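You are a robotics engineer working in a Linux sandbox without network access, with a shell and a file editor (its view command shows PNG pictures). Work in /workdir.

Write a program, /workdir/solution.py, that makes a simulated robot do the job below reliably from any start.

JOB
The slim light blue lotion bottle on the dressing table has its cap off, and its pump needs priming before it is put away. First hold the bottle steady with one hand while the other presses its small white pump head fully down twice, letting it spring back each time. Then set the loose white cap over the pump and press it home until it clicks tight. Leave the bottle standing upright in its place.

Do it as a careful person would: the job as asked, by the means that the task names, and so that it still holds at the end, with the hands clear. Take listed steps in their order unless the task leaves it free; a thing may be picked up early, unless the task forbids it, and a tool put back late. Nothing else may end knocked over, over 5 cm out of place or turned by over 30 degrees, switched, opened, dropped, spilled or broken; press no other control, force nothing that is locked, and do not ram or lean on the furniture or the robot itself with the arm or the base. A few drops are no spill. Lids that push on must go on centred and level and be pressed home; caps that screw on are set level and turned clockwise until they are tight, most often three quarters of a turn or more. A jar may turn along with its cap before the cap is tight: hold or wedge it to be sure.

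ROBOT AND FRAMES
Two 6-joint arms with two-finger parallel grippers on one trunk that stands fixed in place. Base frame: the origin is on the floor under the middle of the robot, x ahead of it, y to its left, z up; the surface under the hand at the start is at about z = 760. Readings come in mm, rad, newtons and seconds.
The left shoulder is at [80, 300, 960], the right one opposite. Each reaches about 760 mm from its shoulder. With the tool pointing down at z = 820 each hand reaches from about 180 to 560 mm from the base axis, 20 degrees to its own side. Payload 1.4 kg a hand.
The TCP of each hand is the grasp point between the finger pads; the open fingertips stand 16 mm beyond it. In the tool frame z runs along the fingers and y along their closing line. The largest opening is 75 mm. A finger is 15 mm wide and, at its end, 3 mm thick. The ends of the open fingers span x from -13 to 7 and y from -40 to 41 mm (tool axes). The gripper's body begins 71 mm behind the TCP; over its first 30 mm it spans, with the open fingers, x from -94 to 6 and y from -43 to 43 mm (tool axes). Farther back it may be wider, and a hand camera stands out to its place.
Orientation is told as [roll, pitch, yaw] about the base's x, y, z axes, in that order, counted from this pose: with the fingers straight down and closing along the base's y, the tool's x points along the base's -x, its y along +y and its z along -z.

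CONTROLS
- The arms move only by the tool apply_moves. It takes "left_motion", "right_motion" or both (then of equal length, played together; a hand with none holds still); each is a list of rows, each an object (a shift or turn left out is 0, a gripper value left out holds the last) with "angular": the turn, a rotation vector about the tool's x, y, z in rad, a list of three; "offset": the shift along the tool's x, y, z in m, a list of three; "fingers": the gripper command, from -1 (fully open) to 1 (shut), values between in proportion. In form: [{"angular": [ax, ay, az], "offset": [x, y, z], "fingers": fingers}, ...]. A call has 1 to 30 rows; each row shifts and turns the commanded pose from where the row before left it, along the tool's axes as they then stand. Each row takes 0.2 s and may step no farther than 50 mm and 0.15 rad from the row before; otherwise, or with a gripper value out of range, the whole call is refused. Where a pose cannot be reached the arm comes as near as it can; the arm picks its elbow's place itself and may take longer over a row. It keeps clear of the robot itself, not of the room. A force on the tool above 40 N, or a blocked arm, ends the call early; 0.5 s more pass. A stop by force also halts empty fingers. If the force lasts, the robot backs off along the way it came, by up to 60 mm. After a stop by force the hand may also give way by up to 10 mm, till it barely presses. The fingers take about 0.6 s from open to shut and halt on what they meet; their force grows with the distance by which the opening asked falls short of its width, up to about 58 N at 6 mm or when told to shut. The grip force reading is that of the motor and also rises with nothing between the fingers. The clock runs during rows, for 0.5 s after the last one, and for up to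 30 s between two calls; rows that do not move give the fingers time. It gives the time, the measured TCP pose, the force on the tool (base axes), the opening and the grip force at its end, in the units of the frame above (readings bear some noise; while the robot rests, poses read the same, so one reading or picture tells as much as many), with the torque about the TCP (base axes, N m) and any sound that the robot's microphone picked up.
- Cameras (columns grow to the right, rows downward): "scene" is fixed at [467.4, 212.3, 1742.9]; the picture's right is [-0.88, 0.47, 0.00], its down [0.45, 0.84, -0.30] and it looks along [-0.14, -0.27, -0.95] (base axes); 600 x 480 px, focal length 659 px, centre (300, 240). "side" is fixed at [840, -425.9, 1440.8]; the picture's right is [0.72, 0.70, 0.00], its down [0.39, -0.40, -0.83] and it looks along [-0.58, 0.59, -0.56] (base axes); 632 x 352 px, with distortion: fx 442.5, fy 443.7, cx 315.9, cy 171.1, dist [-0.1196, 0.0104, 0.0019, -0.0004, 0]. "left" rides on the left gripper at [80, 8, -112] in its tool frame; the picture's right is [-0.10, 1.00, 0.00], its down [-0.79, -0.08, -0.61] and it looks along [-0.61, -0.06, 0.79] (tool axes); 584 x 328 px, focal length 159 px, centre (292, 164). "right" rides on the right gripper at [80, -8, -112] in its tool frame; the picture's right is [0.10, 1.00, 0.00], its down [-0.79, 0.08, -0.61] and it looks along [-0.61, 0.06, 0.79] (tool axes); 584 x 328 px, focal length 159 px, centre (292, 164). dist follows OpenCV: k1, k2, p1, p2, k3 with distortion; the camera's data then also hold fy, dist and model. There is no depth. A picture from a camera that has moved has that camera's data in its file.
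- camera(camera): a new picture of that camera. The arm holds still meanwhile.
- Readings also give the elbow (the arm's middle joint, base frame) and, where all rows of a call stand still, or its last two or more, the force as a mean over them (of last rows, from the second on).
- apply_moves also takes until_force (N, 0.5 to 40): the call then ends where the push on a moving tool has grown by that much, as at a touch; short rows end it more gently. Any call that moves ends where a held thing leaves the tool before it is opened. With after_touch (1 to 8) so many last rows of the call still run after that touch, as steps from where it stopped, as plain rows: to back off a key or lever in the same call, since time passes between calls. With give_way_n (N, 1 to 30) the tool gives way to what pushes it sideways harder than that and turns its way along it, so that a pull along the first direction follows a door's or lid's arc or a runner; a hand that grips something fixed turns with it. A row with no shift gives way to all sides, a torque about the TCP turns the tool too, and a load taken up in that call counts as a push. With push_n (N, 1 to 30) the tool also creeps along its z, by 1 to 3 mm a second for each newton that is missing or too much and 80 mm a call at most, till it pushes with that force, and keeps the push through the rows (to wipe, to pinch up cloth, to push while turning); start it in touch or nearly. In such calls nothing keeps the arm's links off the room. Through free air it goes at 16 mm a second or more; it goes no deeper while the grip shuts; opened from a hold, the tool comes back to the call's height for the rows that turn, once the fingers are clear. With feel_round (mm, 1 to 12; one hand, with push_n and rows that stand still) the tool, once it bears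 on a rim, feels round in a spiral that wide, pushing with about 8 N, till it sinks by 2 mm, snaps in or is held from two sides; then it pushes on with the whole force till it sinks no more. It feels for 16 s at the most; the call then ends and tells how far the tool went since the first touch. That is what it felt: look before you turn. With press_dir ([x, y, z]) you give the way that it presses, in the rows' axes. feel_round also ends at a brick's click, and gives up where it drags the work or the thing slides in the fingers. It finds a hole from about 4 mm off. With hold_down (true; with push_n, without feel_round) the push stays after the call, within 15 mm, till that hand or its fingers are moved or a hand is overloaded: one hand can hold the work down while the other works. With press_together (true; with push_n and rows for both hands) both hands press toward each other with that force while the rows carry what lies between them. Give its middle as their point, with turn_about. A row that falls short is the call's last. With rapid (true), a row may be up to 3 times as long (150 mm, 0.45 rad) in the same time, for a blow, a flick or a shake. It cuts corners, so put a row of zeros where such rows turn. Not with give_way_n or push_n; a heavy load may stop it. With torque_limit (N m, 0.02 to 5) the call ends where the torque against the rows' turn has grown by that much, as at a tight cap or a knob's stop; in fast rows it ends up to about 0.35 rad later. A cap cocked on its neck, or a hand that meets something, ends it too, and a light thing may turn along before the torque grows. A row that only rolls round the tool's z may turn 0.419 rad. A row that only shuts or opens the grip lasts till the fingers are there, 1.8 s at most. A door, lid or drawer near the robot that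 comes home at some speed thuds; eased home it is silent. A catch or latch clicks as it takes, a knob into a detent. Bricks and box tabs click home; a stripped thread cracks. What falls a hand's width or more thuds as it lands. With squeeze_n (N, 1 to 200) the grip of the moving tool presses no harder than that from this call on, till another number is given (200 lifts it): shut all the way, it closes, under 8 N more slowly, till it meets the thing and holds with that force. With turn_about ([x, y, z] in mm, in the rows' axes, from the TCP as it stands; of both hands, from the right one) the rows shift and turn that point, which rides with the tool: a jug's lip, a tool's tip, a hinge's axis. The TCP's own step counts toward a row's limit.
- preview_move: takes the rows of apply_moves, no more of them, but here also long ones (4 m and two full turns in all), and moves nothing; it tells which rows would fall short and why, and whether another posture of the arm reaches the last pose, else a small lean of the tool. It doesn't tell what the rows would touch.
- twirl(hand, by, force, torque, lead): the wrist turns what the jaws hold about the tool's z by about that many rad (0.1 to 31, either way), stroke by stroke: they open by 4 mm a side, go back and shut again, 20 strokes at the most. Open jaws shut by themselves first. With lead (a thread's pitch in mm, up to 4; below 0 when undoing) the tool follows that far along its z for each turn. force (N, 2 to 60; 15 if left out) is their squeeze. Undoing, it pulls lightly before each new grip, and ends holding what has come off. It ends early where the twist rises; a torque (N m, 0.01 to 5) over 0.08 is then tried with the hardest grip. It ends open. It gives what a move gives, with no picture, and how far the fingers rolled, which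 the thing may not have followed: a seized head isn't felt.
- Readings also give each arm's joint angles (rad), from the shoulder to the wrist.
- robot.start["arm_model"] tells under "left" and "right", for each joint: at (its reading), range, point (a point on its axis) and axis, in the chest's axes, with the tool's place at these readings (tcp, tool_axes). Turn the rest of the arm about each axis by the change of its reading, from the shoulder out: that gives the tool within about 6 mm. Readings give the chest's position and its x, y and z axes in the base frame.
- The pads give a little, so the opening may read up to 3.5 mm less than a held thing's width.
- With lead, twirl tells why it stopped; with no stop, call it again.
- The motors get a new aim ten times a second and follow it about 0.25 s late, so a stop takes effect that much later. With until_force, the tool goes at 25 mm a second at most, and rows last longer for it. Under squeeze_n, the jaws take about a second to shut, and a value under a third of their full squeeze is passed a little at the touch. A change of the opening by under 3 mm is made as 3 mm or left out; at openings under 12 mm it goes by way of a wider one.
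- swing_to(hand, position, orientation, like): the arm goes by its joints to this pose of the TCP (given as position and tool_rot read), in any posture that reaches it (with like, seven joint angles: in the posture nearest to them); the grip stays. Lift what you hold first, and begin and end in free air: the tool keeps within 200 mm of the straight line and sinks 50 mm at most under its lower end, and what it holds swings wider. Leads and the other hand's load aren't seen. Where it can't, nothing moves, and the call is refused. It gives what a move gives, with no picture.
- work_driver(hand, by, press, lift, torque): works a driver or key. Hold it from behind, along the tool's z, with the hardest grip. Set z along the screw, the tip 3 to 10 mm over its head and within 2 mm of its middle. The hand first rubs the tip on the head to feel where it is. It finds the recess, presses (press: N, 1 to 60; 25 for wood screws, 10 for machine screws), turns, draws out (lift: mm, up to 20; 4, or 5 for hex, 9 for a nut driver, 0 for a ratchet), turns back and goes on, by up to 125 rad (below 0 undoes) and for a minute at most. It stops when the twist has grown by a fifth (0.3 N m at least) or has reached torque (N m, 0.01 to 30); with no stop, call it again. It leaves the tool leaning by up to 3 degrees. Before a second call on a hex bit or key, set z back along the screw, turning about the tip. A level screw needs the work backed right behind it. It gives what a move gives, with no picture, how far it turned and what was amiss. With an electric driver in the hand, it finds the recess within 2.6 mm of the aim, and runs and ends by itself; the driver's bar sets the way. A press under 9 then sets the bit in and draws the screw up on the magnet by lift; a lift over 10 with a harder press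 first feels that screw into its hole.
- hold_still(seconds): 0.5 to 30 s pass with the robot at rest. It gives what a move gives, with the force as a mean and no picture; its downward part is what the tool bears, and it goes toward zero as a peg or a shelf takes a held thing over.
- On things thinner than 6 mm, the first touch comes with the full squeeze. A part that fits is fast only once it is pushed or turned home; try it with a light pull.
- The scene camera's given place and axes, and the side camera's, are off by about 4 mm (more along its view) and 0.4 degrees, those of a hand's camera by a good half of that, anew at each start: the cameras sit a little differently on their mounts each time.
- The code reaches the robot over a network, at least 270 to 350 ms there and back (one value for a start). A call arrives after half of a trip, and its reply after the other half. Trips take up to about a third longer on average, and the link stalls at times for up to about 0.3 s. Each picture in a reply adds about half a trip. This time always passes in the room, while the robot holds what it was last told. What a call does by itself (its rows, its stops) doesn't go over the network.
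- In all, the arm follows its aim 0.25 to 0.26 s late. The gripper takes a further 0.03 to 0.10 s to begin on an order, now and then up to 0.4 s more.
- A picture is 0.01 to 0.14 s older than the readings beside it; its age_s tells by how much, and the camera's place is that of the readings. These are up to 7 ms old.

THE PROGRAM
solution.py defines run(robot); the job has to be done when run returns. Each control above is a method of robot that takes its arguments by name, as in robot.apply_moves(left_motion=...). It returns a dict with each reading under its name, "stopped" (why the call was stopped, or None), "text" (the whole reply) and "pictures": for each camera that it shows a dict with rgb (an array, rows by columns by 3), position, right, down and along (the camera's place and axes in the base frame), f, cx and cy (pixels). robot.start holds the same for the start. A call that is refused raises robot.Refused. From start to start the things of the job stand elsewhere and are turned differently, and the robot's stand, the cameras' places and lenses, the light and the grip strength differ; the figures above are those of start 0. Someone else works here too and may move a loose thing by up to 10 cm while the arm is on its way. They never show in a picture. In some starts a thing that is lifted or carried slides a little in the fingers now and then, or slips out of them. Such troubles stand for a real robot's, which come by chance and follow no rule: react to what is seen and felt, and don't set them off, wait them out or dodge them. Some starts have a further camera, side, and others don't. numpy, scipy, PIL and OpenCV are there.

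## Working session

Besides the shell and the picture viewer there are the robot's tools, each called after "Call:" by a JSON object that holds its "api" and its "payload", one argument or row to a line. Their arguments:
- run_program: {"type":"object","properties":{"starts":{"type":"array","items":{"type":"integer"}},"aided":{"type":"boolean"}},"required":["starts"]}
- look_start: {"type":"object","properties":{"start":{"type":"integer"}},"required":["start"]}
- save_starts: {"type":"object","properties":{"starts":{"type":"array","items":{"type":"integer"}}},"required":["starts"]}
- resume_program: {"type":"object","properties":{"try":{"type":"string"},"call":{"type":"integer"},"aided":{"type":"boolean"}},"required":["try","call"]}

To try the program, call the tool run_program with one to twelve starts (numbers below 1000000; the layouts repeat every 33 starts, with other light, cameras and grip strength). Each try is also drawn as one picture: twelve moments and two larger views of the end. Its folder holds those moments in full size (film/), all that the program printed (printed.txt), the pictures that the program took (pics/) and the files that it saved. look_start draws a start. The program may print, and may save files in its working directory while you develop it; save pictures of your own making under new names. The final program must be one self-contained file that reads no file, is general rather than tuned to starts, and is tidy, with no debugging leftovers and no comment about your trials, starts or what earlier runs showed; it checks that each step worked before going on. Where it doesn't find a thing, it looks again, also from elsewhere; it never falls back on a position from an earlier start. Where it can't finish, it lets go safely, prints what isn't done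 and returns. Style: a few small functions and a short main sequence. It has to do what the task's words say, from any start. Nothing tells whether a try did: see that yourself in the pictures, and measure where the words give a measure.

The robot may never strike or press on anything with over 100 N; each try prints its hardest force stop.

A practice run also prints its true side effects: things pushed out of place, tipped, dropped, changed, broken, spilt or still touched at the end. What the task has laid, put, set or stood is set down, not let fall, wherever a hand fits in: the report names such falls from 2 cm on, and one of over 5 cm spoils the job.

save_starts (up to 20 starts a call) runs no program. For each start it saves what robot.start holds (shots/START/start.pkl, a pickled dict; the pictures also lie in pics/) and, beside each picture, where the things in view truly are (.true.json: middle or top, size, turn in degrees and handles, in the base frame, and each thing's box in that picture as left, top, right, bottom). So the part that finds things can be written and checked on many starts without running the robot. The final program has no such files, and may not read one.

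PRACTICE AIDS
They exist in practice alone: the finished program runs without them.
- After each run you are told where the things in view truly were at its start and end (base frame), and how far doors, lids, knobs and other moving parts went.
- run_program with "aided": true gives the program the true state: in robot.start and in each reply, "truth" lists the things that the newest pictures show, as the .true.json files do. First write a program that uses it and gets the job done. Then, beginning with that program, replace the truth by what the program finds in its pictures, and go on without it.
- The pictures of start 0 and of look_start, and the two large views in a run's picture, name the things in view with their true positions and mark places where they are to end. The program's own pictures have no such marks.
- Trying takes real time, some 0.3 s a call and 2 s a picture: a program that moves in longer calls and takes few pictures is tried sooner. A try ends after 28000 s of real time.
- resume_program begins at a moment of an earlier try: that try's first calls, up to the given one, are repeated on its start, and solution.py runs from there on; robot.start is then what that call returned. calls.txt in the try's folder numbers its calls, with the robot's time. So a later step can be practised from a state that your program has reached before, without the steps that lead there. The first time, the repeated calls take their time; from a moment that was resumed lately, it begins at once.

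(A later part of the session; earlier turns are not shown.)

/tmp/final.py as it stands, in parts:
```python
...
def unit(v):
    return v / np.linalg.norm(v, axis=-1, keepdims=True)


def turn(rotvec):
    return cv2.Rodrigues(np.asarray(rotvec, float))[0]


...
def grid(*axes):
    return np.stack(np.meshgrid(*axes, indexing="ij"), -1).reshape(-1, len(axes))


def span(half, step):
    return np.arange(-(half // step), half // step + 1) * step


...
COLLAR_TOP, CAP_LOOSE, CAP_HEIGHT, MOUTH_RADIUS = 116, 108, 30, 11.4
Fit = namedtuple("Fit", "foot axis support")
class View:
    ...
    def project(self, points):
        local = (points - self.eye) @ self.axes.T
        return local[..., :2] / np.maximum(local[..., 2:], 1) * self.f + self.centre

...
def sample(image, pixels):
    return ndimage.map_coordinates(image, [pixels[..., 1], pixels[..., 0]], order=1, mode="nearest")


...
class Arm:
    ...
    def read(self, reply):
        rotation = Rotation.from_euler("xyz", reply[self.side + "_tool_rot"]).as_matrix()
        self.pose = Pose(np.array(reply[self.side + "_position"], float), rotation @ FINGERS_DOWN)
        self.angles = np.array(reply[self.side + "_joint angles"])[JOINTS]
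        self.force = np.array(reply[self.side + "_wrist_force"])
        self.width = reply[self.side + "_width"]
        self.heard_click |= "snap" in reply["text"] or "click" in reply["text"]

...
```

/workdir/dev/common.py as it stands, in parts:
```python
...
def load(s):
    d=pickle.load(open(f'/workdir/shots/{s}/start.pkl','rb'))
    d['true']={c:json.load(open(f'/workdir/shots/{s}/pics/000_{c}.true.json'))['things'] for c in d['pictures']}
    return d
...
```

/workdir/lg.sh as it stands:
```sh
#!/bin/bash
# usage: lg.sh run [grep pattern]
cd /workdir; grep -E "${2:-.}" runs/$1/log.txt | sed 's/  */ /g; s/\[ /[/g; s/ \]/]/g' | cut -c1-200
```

View /tmp/m.png

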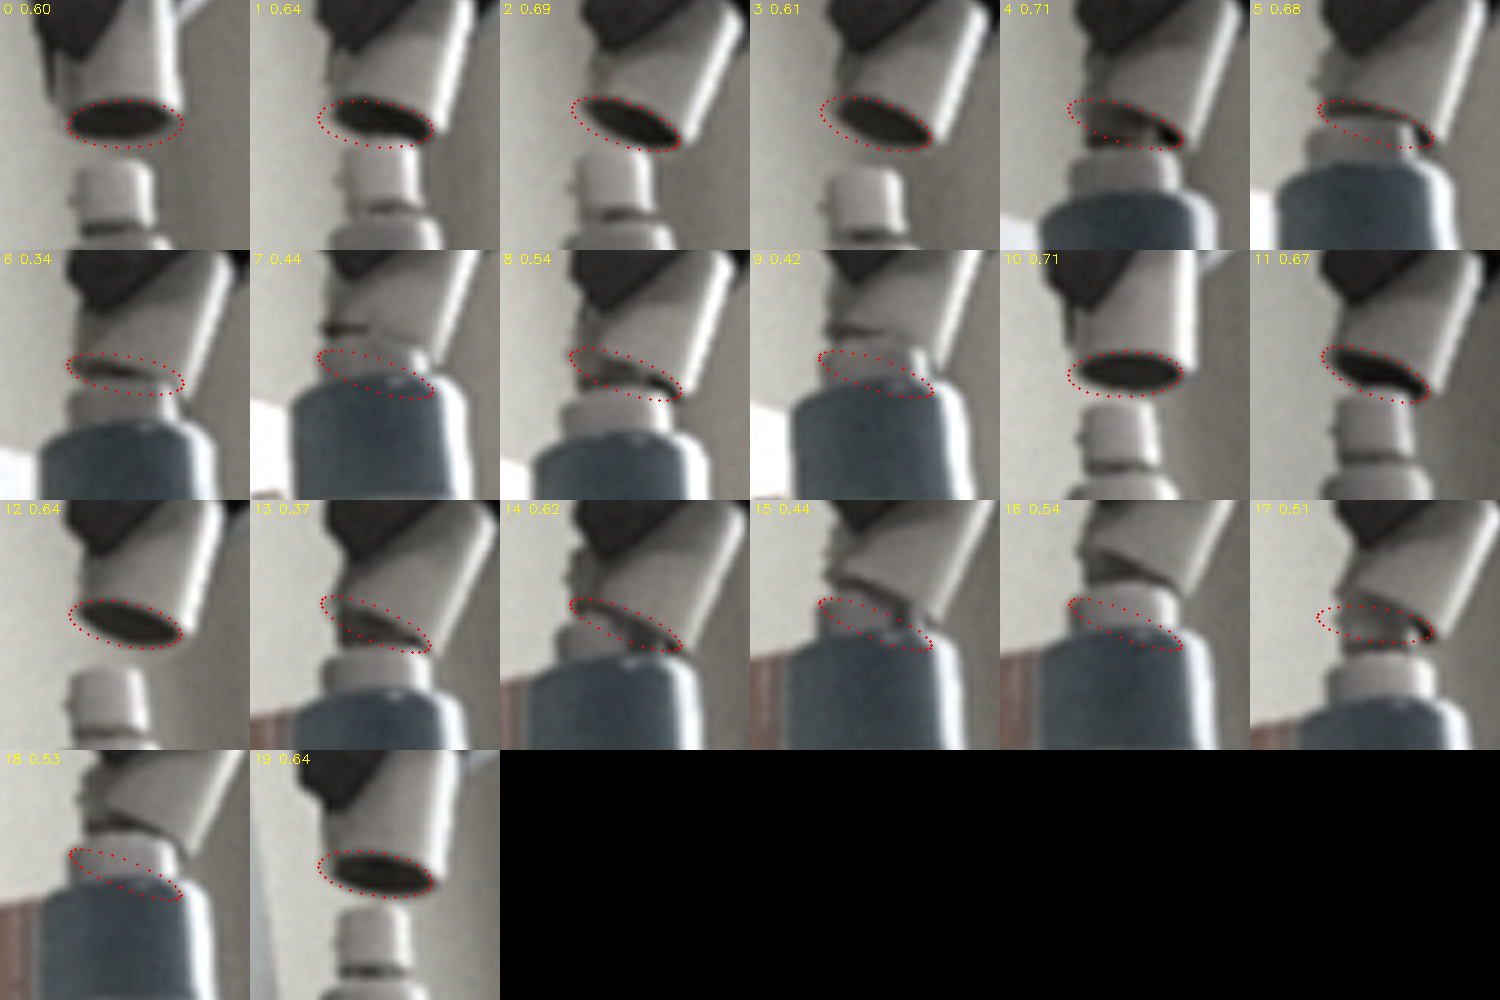

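```bash
cd /workdir; sed -i "s/^exec(open('\/workdir\/dev\/t46.py').*/exec(open('\/workdir\/dev\/t46.py').read().rsplit('if __name__',1)[0])/" dev/t47.py; python3 dev/t47.py 5 2 high && echo ok
```

```text
ok
```

View /tmp/m.png

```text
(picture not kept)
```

```bash
cd /workdir; cat > dev/t48.py <<'EOF'
exec(open('/workdir/dev/t46.py').read().rsplit('if __name__',1)[0])
R=pickle.load(open('/tmp/t46.pkl','rb'))
h,t,dbt=(np.array([r[k] for r in R]) for k in range(3));E=np.array([r[3] for r in R])
gt=np.array([np.degrees(np.arccos(min(1,m['guess'][1]@m['bottle'][1]))) for m in M]);good=np.array([not m['run'].endswith('107') or m['run'].startswith('036') for m in M])&(gt>12)&(t>10)
for name,pick in (('high tipped',(dbt>6)),('mid',(dbt<6)&(h>120.5)),('low',(dbt<6)&(h<=120.5))):
    pick=pick&good;print(name,pick.sum())
    for k in range(E.shape[1]):
        e=E[pick,k];ok=~np.isnan(e[:,0]);e=e[ok]
        if len(e): print('  ',k,'none',(~ok).sum(),'med',np.median(e,0),'sd',e.std(0),'p95',np.percentile(np.abs(e-np.median(e,0)),95,axis=0),'max',np.abs(e-np.median(e,0)).max(0))
EOF
python3 dev/t48.py;  ./lg.sh 038_start207 'ALIGN|CROSS|HOOK|SEAT|DRIFT|GRIP' | cut -c1-110 | sed 's/Bt 0.0,0.0 //' | paste -sd' ' | sed 's/ GRIP/\nGRIP/g; s/ HOOK/\nHOOK/g' | head -42
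```

```text
high tipped 52
   0 none 0 med [-0.6 -0.4 -1.4] sd [2.5 1.5 3.7] p95 [5.4 2.8 7.1] max [ 6.2  4.7 16. ]
   1 none 0 med [-0.9 -0.6 -1.2] sd [1.5 0.6 4.1] p95 [2.8 1.2 7.7] max [ 3.3  2.1 16.4]
   2 none 0 med [-0.9 -0.6 -1.2] sd [1.5 0.6 4.1] p95 [2.8 1.2 7.7] max [ 3.3  2.1 16.4]
   3 none 0 med [-0.3 -0.2 -1. ] sd [1.1 0.5 3.3] p95 [2.3 0.9 5.4] max [2.8 1.5 7.1]
   4 none 0 med [-0.6 -0.1  0.3] sd [1.4 0.7 3.5] p95 [2.9 1.3 8.9] max [ 3.2  1.7 12.2]
   5 none 0 med [-0.4 -0.3 -1.2] sd [1.  0.5 2.2] p95 [2.2 1.  3.8] max [2.9 1.2 4.5]
mid 144
   0 none 0 med [-1.3 -0.7 -1.2] sd [1.8 1.5 3.3] p95 [4.1 3.2 8.1] max [5.4 5.2 9. ]
   1 none 0 med [-1.4  0.2 -1.6] sd [1.1 1.5 5.4] p95 [ 2.2  2.2 11. ] max [ 3.3 10.3 15.7]
   2 none 1 med [-1.4  0.2 -1.6] sd [1.1 1.3 5.4] p95 [ 2.2  2.2 11.1] max [ 3.3  8.9 15.8]
   3 none 0 med [-1.2  0.1 -2.7] sd [1.2 1.4 6.7] p95 [ 2.5  2.2 13.7] max [ 3.9  9.1 16.1]
   4 none 7 med [-1.4 -0.1 -3.2] sd [1.1 1.  6. ] p95 [ 2.1  2.  13.2] max [ 3.1  3.1 15.6]
   5 none 3 med [-1.1  0.1 -2.7] sd [1.1 1.2 6.6] p95 [ 2.5  2.2 13.7] max [ 3.9  2.9 16.1]
low 221
   0 none 0 med [-0.8 -0.5 -1.6] sd [1.5 1.1 3.3] p95 [2.6 2.5 7.6] max [8.9 5.2 8.6]
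   1 none 3 med [-0.7  0.2 -1.6] sd [1.2 2.  4.8] p95 [ 2.7  5.7 10.2] max [ 4.2  8.9 16.8]
   2 none 3 med [-0.5  0.3 -1.9] sd [1.2 1.1 5. ] p95 [ 2.6  2.4 11.2] max [ 4.1  4.8 16.3]
   3 none 3 med [-0.3  0.5 -1.2] sd [1.2 1.  5.2] p95 [ 2.6  1.9 11.8] max [ 3.9  3.9 15.9]
   4 none 10 med [-0.6  0.1 -2. ] sd [1.1 0.9 4.8] p95 [ 2.3  1.9 10.5] max [ 4.1  4.  16.3]
   5 none 12 med [-0.3  0.5 -1.1] sd [1.2 1.  5.1] p95 [ 2.6  1.9 11.8] max [ 3.9  3.9 15.9]
CROSS [0. -0. 0.5] 0.66
GRIP [16.2 0.1 17.1] 39.1 0.88
GRIP [16.4 0.2 17.2] 39.1 0.82 CROSS [-0.8 -0.7 1.] 0.66 ALIGN V [0.1 0. 143.9] 14 T -2,0,145.5 Ct 1 Fz -1
GRIP [19.7 -4.9 19.6] 52.8 0.5 CROSS [0.1 -0.3 5.9] 0.63 ALIGN V [-1.2 -3.7 141.5] 3 T -6,2,139.5 Ct 14 Fz -0
GRIP [15.1 0.1 16.8] 49.3 0.55 CROSS [2.5 1.9 -3.1] 0.66 ALIGN V [2.7 4.1 142.6] 9 T -3,4,143.5 Ct 14 Fz 0
GRIP [16.9 -0.1 17.9] 40.8 0.64 CROSS [-0.2 -0.3 2.] 0.62 ALIGN V [1.1 2.6 144.2] 2 T -3,3,145.5 Ct 5 Fz -1
GRIP [17.5 0. 18.2] 42.5 0.64 CROSS [1.8 1.2 0.7] 0.56 ALIGN V [-3.8 -0.1 138.5] 2 T -13,0,138.5 Ct 24 Fz -2
GRIP [17.7 0.1 18.3] 44.2 0.57 CROSS [0.5 0.3 1.3] 0.59 ALIGN V [-4.1 -1.6 141.] 0 T -14,-1,140.5 Ct 26 Fz -0
GRIP [20.8 0.3 20.1] 44.2 0.55 CROSS [0.5 0.1 3.9] 0.65 ALIGN V [-3.4 -1.1 124.] 0 T -13,-1,124.5 Ct 26 Fz 1
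GRIP [17.9 0.2 18.5] 44.2 0.59 CROSS [1. 0.6 0.4] 0.76 ALIGN V [-3.3 0.4 119.2] 0 T -13,0,119.5 Ct 26 Fz 3
GRIP [17.7 0.2 18.5] 44.2 0.63 CROSS [0.2 0.1 0.1] 0.79 ALIGN V [-2.7 1.6 118.] 0 T -12,2,118.5 Ct 27 Fz 3
GRIP [18. -0.2 18.6] 44.2 0.67 CROSS [0.7 0.4 1.4] 0.89 ALIGN V [-3.3 1.6 117.8] 0 T -13,2,117.5 Ct 26 Fz -1
GRIP [17.8 0.4 18.4] 44.2 0.54 CROSS [0. -0.1 1.6] 0.86 ALIGN V [-3.7 0.5 117.9] 0 T -13,1,117.5 Ct 26 Fz 0
GRIP [18. -0.2 18.5] 44.2 0.62 CROSS [1.3 1.2 -4.8] 0.54 ALIGN V [-0.1 0.2 111.] 0 T -10,0,117.5 Ct 26 Fz 1
GRIP [18.2 0.1 18.5] 44.2 0.67 CROSS [-2.2 -1.7 3.9] 0.72 ALIGN V [-2.7 -0.2 123.2] 0 T -12,-0,121.5 Ct 26 Fz -1
GRIP [17. 0. 17.8] 44.2 0.58 CROSS [-0.4 -0.3 1.4] 0.53 ALIGN V [-3. -0.7 117.1] 0 T -10,0,115.5 Ct 26 Fz -3
GRIP [15.7 0.2 17.] 44.2 0.62 CROSS [-0.5 -0. -5.5] 0.46 ALIGN V [-1.4 -1.3 112.3] 0 T -9,-2,116.5 Ct 26 Fz 0 DRIFT [-1.1 0.7 -7.8]
HOOK 0.1 T -5,-2,123.5 Ct 27 Fz 3
HOOK 0.3 T -1,-2,119.5 Ct 21 Fz 3
HOOK 0.2 T 0,-1,119.5 Ct 18 Fz 3
HOOK 0.5 T 2,-1,118.5 Ct 13 Fz 3
HOOK 0.3 T 2,-0,118.5 Ct 11 Fz 3
GRIP [18. -0.1 18.3] 44.2 0.66 SEAT -1.1 120.0 (7,115) e3 T 2,-0,118.5 Ct 11 Fz 0
GRIP [15.5 -0.1 16.8] 44.2 0.63 CROSS [0.6 0.5 -1.] 0.64 ALIGN V [2.3 1.5 140.3] 5 T -2,1,141.5 Ct 8 Fz -3
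GRIP [16.4 -0.1 17.3] 39.0 0.78 CROSS [0.9 0.6 -0.1] 0.59 ALIGN V [-1.7 -0.7 140.8] 5 T -10,-1,140.5 Ct 21 Fz -0
GRIP [17.4 -0.7 18.] 44.2 0.55 CROSS [0.4 0.1 3.4] 0.61 ALIGN V [-2.5 -3.4 127.] 0 T -12,-3,124.5 Ct 26 Fz 1
GRIP [17.7 0.3 18.1] 44.2 0.57 CROSS [1. 0.6 2.] 0.67 ALIGN V [-3. 0.7 123.9] 0 T -13,0,122.5 Ct 27 Fz 0
GRIP [16.1 0.1 17.1] 44.2 0.61 CROSS [1.1 0.7 -0.6] 0.84 ALIGN V [-3.3 0.8 117.1] 0 T -13,1,116.5 Ct 27 Fz 3
GRIP [17.7 0.9 18.] 44.2 0.68 CROSS [0.5 0.6 -5.1] 0.61 ALIGN V [-0.5 0.8 110.7] 0 T -10,0,117.5 Ct 26 Fz 2
GRIP [18.2 0.1 18.2] 44.2 0.62 CROSS [-2.1 -1.7 4.4] 0.63 ALIGN V [-2. 1.1 123.7] 0 T -11,1,121.5 Ct 26 Fz -1
GRIP [15.8 0.1 16.8] 44.2 0.64 CROSS [-0. -0.1 1.6] 0.41 ALIGN V [-2. 0.5 119.6] 0 T -10,0,116.5 Ct 26 Fz 1
GRIP [15.6 0. 16.6] 44.2 0.58 CROSS [1.3 1.2 -4.8] 0.6 ALIGN V [-0.6 0.5 111.3] 0 T -9,1,114.5 Ct 26 Fz 1 DRIFT [2.2 0.5 -4.2]
HOOK 0.6 T -7,-0,118.5 Ct 26 Fz 3
HOOK 0.8 T -3,1,119.5 Ct 21 Fz 3
HOOK 0.5 T -1,0,119.5 Ct 18 Fz 3
HOOK 0.8 T -1,0,118.5 Ct 13 Fz 3
HOOK 1.0 T 0,1,118.5 Ct 10 Fz 3
GRIP [18. -0. 18.] 44.2 0.59 SEAT 0.3 118.6 (5,115) e3 T 0,1,118.5 Ct 10 Fz 1
GRIP [21.4 -0.2 20.] 44.2 0.61 CROSS [1.9 0.9 5.6] 0.56 ALIGN V [1.1 1.5 141.6] 3 T -4,1,142.5 Ct 8 Fz -1
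GRIP [18.8 -0.2 18.6] 47.6 0.64 CROSS [0.7 0.3 2.5] 0.65 ALIGN V [-6.2 -1. 140.3] 12 T -14,-1,139.5 Ct 29 Fz -1
GRIP [15.3 0.4 16.8] 35.7 0.92 CROSS [0.7 0.5 -0.2] 0.6 ALIGN V [-2. -3.3 146.4] 7 T -9,-3,146.5 Ct 18 Fz -0
GRIP [17.8 -0.1 18.3] 42.4 0.66 CROSS [0.1 -0.1 2.2] 0.62 ALIGN V [-3.7 -1.2 139.6] 5 T -12,-0,138.5 Ct 24 Fz -1
```

```bash
cd /workdir; cat > dev/mouth_variants.py <<'EOF'
def make(arc=2.9,shrinks=(0,0.6,1.2),floor=114,prior=0,n=21,thr=0.3,lowroll=0.165,gap=1.2,lowarc=1.9):
  def f(view,guess,doubt,bottle):
    ray = unit(guess.foot - view.eye)
    side = unit(np.cross(guess.axis, ray))
    frame = np.array([side, guess.axis, np.cross(guess.axis, side)])
    A=arc if doubt>6 else lowarc
    slopes = np.linspace(-A, A, n)
    normals = np.c_[np.sin(slopes), np.cos(slopes), 0 * slopes]
    rim = MOUTH_RADIUS * unit(np.c_[np.sin(slopes), 0 * slopes, (ray @ guess.axis) * np.cos(slopes)])
    offs=grid(span(doubt, 0.5), span(doubt, 0.5))
    places = guess.foot + offs @ frame[:2]
    found = []
    for roll in span(0.3 if doubt>6 else lowroll, 0.03):
      axes = frame @ turn(roll * frame[2])
      for s in shrinks:
        outer, inner = (sample(view.light, view.project(places[:, None] + (rim + (step-s) * normals) @ axes)) for step in (gap, -gap))
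        scores = (outer - inner).mean(1)-prior*np.linalg.norm(offs,axis=1)*(doubt<6)
        found.append(Fit(places[scores.argmax()], axes[1], scores.max()))
    mouth = max(found, key=lambda fit: fit.support)
    return mouth if mouth.support > thr and (mouth.foot-bottle.foot)@bottle.axis>floor else None
  return f
VARIANTS=[make(),make(lowroll=0.06),make(lowroll=0.06,prior=0.03),make(lowroll=0.06,shrinks=(0.6,)),make(lowroll=0.0,gap=1.0,lowarc=1.6),make(lowroll=0.06,lowarc=2.9)]
EOF
python3 - <<'EOF'
import pickle,numpy as np
M=pickle.load(open('/tmp/mouths.pkl','rb'))
M=[m for m in M if (not m['run'].endswith('107') or m['run'].startswith('036')) and np.degrees(np.arccos(min(1,m['guess'][1]@m['bottle'][1])))>12 and m['C']['tilt']>10]
pickle.dump(M,open('/tmp/mouths.pkl','wb'));print(len(M))
EOF
time OMP_NUM_THREADS=1 OPENBLAS_NUM_THREADS=1 python3 dev/t46.py
```

```text
417
high tipped 52
   0 none 0 med [-0.6 -0.4 -1.4] sd [2.5 1.5 3.7] p95 [5.4 2.8 7.1] max [ 6.2  4.7 16. ]
   1 none 0 med [-0.5 -0.3 -1.3] sd [1.  0.5 2.3] p95 [2.3 1.1 3.8] max [3.2 1.2 4.4]
   2 none 0 med [-0.5 -0.3 -1.3] sd [1.  0.5 2.3] p95 [2.3 1.1 3.8] max [3.2 1.2 4.4]
   3 none 0 med [-0.5 -0.3 -1.3] sd [1.  0.5 2.3] p95 [2.3 1.1 3.8] max [3.2 1.2 4.4]
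   4 none 0 med [-0.5 -0.3 -1. ] sd [1.2 0.5 2.3] p95 [2.5 1.1 4.4] max [3.3 1.3 8.1]
   5 none 0 med [-0.5 -0.4 -0.9] sd [1.  0.5 2.2] p95 [2.3 1.  4.2] max [3.1 1.3 5.6]
   6 none 0 med [-0.5 -0.3 -1.3] sd [1.  0.5 2.3] p95 [2.3 1.1 3.8] max [3.2 1.2 4.4]
high level 0
mid 144
   0 none 0 med [-1.3 -0.7 -1.2] sd [1.8 1.5 3.3] p95 [4.1 3.2 8.1] max [5.4 5.2 9. ]
   1 none 1 med [-1.   0.1 -3.3] sd [1.1 1.2 7.2] p95 [ 2.4  2.2 13.1] max [ 3.8  2.4 15.5]
   2 none 3 med [-1.   0.3 -1.5] sd [1.5 1.4 4.5] p95 [2.6 1.8 9.7] max [ 9.5  9.2 12.2]
   3 none 8 med [-1.   0.1 -2.9] sd [1.1 0.9 4.5] p95 [2.2 1.6 9.3] max [ 4.4  2.7 10.8]
   4 none 6 med [-0.8  0.3 -1.8] sd [1.1 1.2 4.8] p95 [2.5 1.8 9.5] max [ 3.8  9.3 11.9]
   5 none 7 med [-1.1  0.4 -1.3] sd [1.3 1.1 3.3] p95 [2.8 1.6 8.1] max [4.6 8.9 9. ]
   6 none 3 med [-1.2  0.2 -1.3] sd [1.4 1.  4.5] p95 [ 2.1  1.8 10. ] max [10.1  6.6 12.4]
low 221
   0 none 0 med [-0.8 -0.5 -1.6] sd [1.5 1.1 3.3] p95 [2.6 2.5 7.6] max [8.9 5.2 8.6]
   1 none 16 med [-0.3  0.4 -1.2] sd [1.2 0.9 5.2] p95 [ 2.6  1.8 11.6] max [ 3.9  4.6 15.9]
   2 none 17 med [-0.3  0.4 -1.2] sd [1.1 0.9 4.1] p95 [ 2.6  1.9 10.1] max [ 3.8  3.4 12.4]
   3 none 16 med [-0.4  0.2 -1.4] sd [1.1 0.9 4. ] p95 [ 2.1  1.9 10. ] max [ 3.9  3.5 11.6]
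   4 none 18 med [-0.3  0.5 -1.2] sd [1.2 0.9 4.3] p95 [ 2.4  1.7 10.2] max [ 5.4  3.3 12.4]
   5 none 23 med [-0.3  0.4 -1.2] sd [1.3 0.8 3.1] p95 [2.6 1.5 7.9] max [4.8 3.9 9. ]
   6 none 9 med [-0.4  0.2 -1.3] sd [1.2 1.1 4.2] p95 [ 2.6  2.1 10.1] max [ 4.7  4.2 12. ]
real	1m29.564s
user	2m47.525s
sys	0m0.604s
```

```bash
cd /workdir; cat > dev/seats.py <<'EOF'
import re,glob,sys
rows=[]
for d in sorted(glob.glob('/workdir/runs/'+sys.argv[1]+'*')):
    for l in open(d+'/log.txt'):
        m=re.match(r'SEAT (\S+) (\S+) \((\S+),(\S+)\) e(\d+) T (\S+),(\S+),(\S+) .*Ct (\d+)',l)
        if m: rows.append((d[-12:].replace('_start','/'),*map(float,m.groups())))
S=[r for r in rows if r[8]<=111];N=[r for r in rows if r[8]>111]
import numpy as np
a=np.array([r[1:] for r in S]);print('seated',len(S),'left,h,ahead,z,e');print(np.percentile(a[:,:5],[0,5,50,95,100],axis=0).round(1))
print('odd seated:',[r for r in S if not(abs(r[3])<5 and abs(r[1])<2 and 104<r[2]<111.5 and r[5]<10)])
print('not seated');[print(*r) for r in sorted(N,key=lambda r:r[2])]
EOF
python3 dev/seats.py '03[1-8]'
```

```text
seated 34 left,h,ahead,z,e
[[-4.000e-01  1.063e+02 -8.000e+00  1.050e+02  1.000e+00]
 [-3.000e-01  1.079e+02 -1.000e+00  1.063e+02  1.000e+00]
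 [ 1.000e-01  1.090e+02  1.000e+00  1.080e+02  1.000e+00]
 [ 1.000e+00  1.122e+02  4.700e+00  1.120e+02  7.100e+00]
 [ 1.100e+00  1.128e+02  6.000e+00  1.140e+02  1.400e+01]]
odd seated: [('034/107', 0.5, 112.5, 1.0, 112.0, 1.0, -1.0, 0.0, 108.5, 1.0), ('034/107', -0.3, 108.6, 6.0, 105.0, 1.0, -2.0, 1.0, 108.4, 6.0), ('035/107', 1.1, 108.8, -8.0, 114.0, 13.0, -0.0, -1.0, 109.5, 3.0), ('035/107', -0.3, 112.8, 6.0, 109.0, 1.0, 0.0, 0.0, 109.5, 3.0), ('035/107', -0.2, 111.6, 3.0, 110.0, 14.0, -1.0, -0.0, 109.5, 6.0), ('035/107', 0.4, 112.0, -0.0, 112.0, 1.0, 0.0, 0.0, 109.5, 4.0)]
not seated
033/111 0.2 108.1 -7.0 114.0 32.0 -10.0 -1.0 116.5 2.0
033/107 0.5 108.2 -9.0 113.0 27.0 -10.0 -1.0 114.8 6.0
033/111 0.3 109.4 -3.0 112.0 23.0 -3.0 -0.0 115.6 3.0
033/111 0.2 110.7 -2.0 113.0 19.0 -2.0 -1.0 115.6 2.0
033/107 0.2 111.7 -4.0 114.0 30.0 -6.0 -1.0 115.5 7.0
033/101 -0.0 112.2 -3.0 114.0 12.0 -8.0 0.0 114.7 11.0
033/101 0.4 113.5 -1.0 114.0 15.0 -2.0 0.0 114.5 5.0
033/111 0.3 113.5 -1.0 114.0 16.0 -3.0 0.0 115.5 3.0
033/101 0.3 113.6 -1.0 114.0 16.0 -4.0 -0.0 115.5 4.0
033/101 0.4 113.8 -0.0 114.0 11.0 -2.0 0.0 115.5 5.0
033/111 0.3 114.0 0.0 114.0 16.0 -2.0 -1.0 115.5 3.0
033/101 0.2 114.5 -1.0 115.0 23.0 -2.0 0.0 115.5 2.0
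033/101 0.2 114.6 0.0 114.0 16.0 -2.0 0.0 115.5 4.0
033/111 0.2 114.6 -1.0 115.0 14.0 -2.0 -1.0 116.5 2.0
033/101 0.3 114.7 1.0 114.0 8.0 -2.0 0.0 115.5 5.0
033/101 0.1 115.3 0.0 115.0 5.0 -5.0 -1.0 114.6 11.0
033/107 -0.1 117.2 1.0 117.0 14.0 -3.0 1.0 114.6 7.0
038/207 0.8 117.4 4.0 115.0 5.0 -1.0 0.0 118.5 12.0
038/207 0.3 118.6 5.0 115.0 3.0 0.0 1.0 118.5 10.0
035/117 0.8 119.8 5.0 115.0 5.0 5.0 1.0 116.5 1.0
038/207 -1.1 120.0 7.0 115.0 3.0 2.0 -0.0 118.5 11.0
038/201 1.1 120.1 5.0 116.0 3.0 3.0 2.0 118.5 10.0
038/201 -0.2 121.7 6.0 117.0 5.0 4.0 -0.0 117.5 6.0
038/211 0.1 121.7 8.0 115.0 9.0 6.0 1.0 116.5 2.0
035/107 -1.3 123.3 7.0 118.0 14.0 8.0 -1.0 116.5 2.0
038/207 -2.6 123.8 8.0 116.0 4.0 7.0 -2.0 116.5 3.0
034/107 -0.3 127.5 7.0 122.0 8.0 7.0 -1.0 116.6 5.0
036/124 0.7 128.0 6.0 122.0 6.0 4.0 -0.0 116.5 4.0
```

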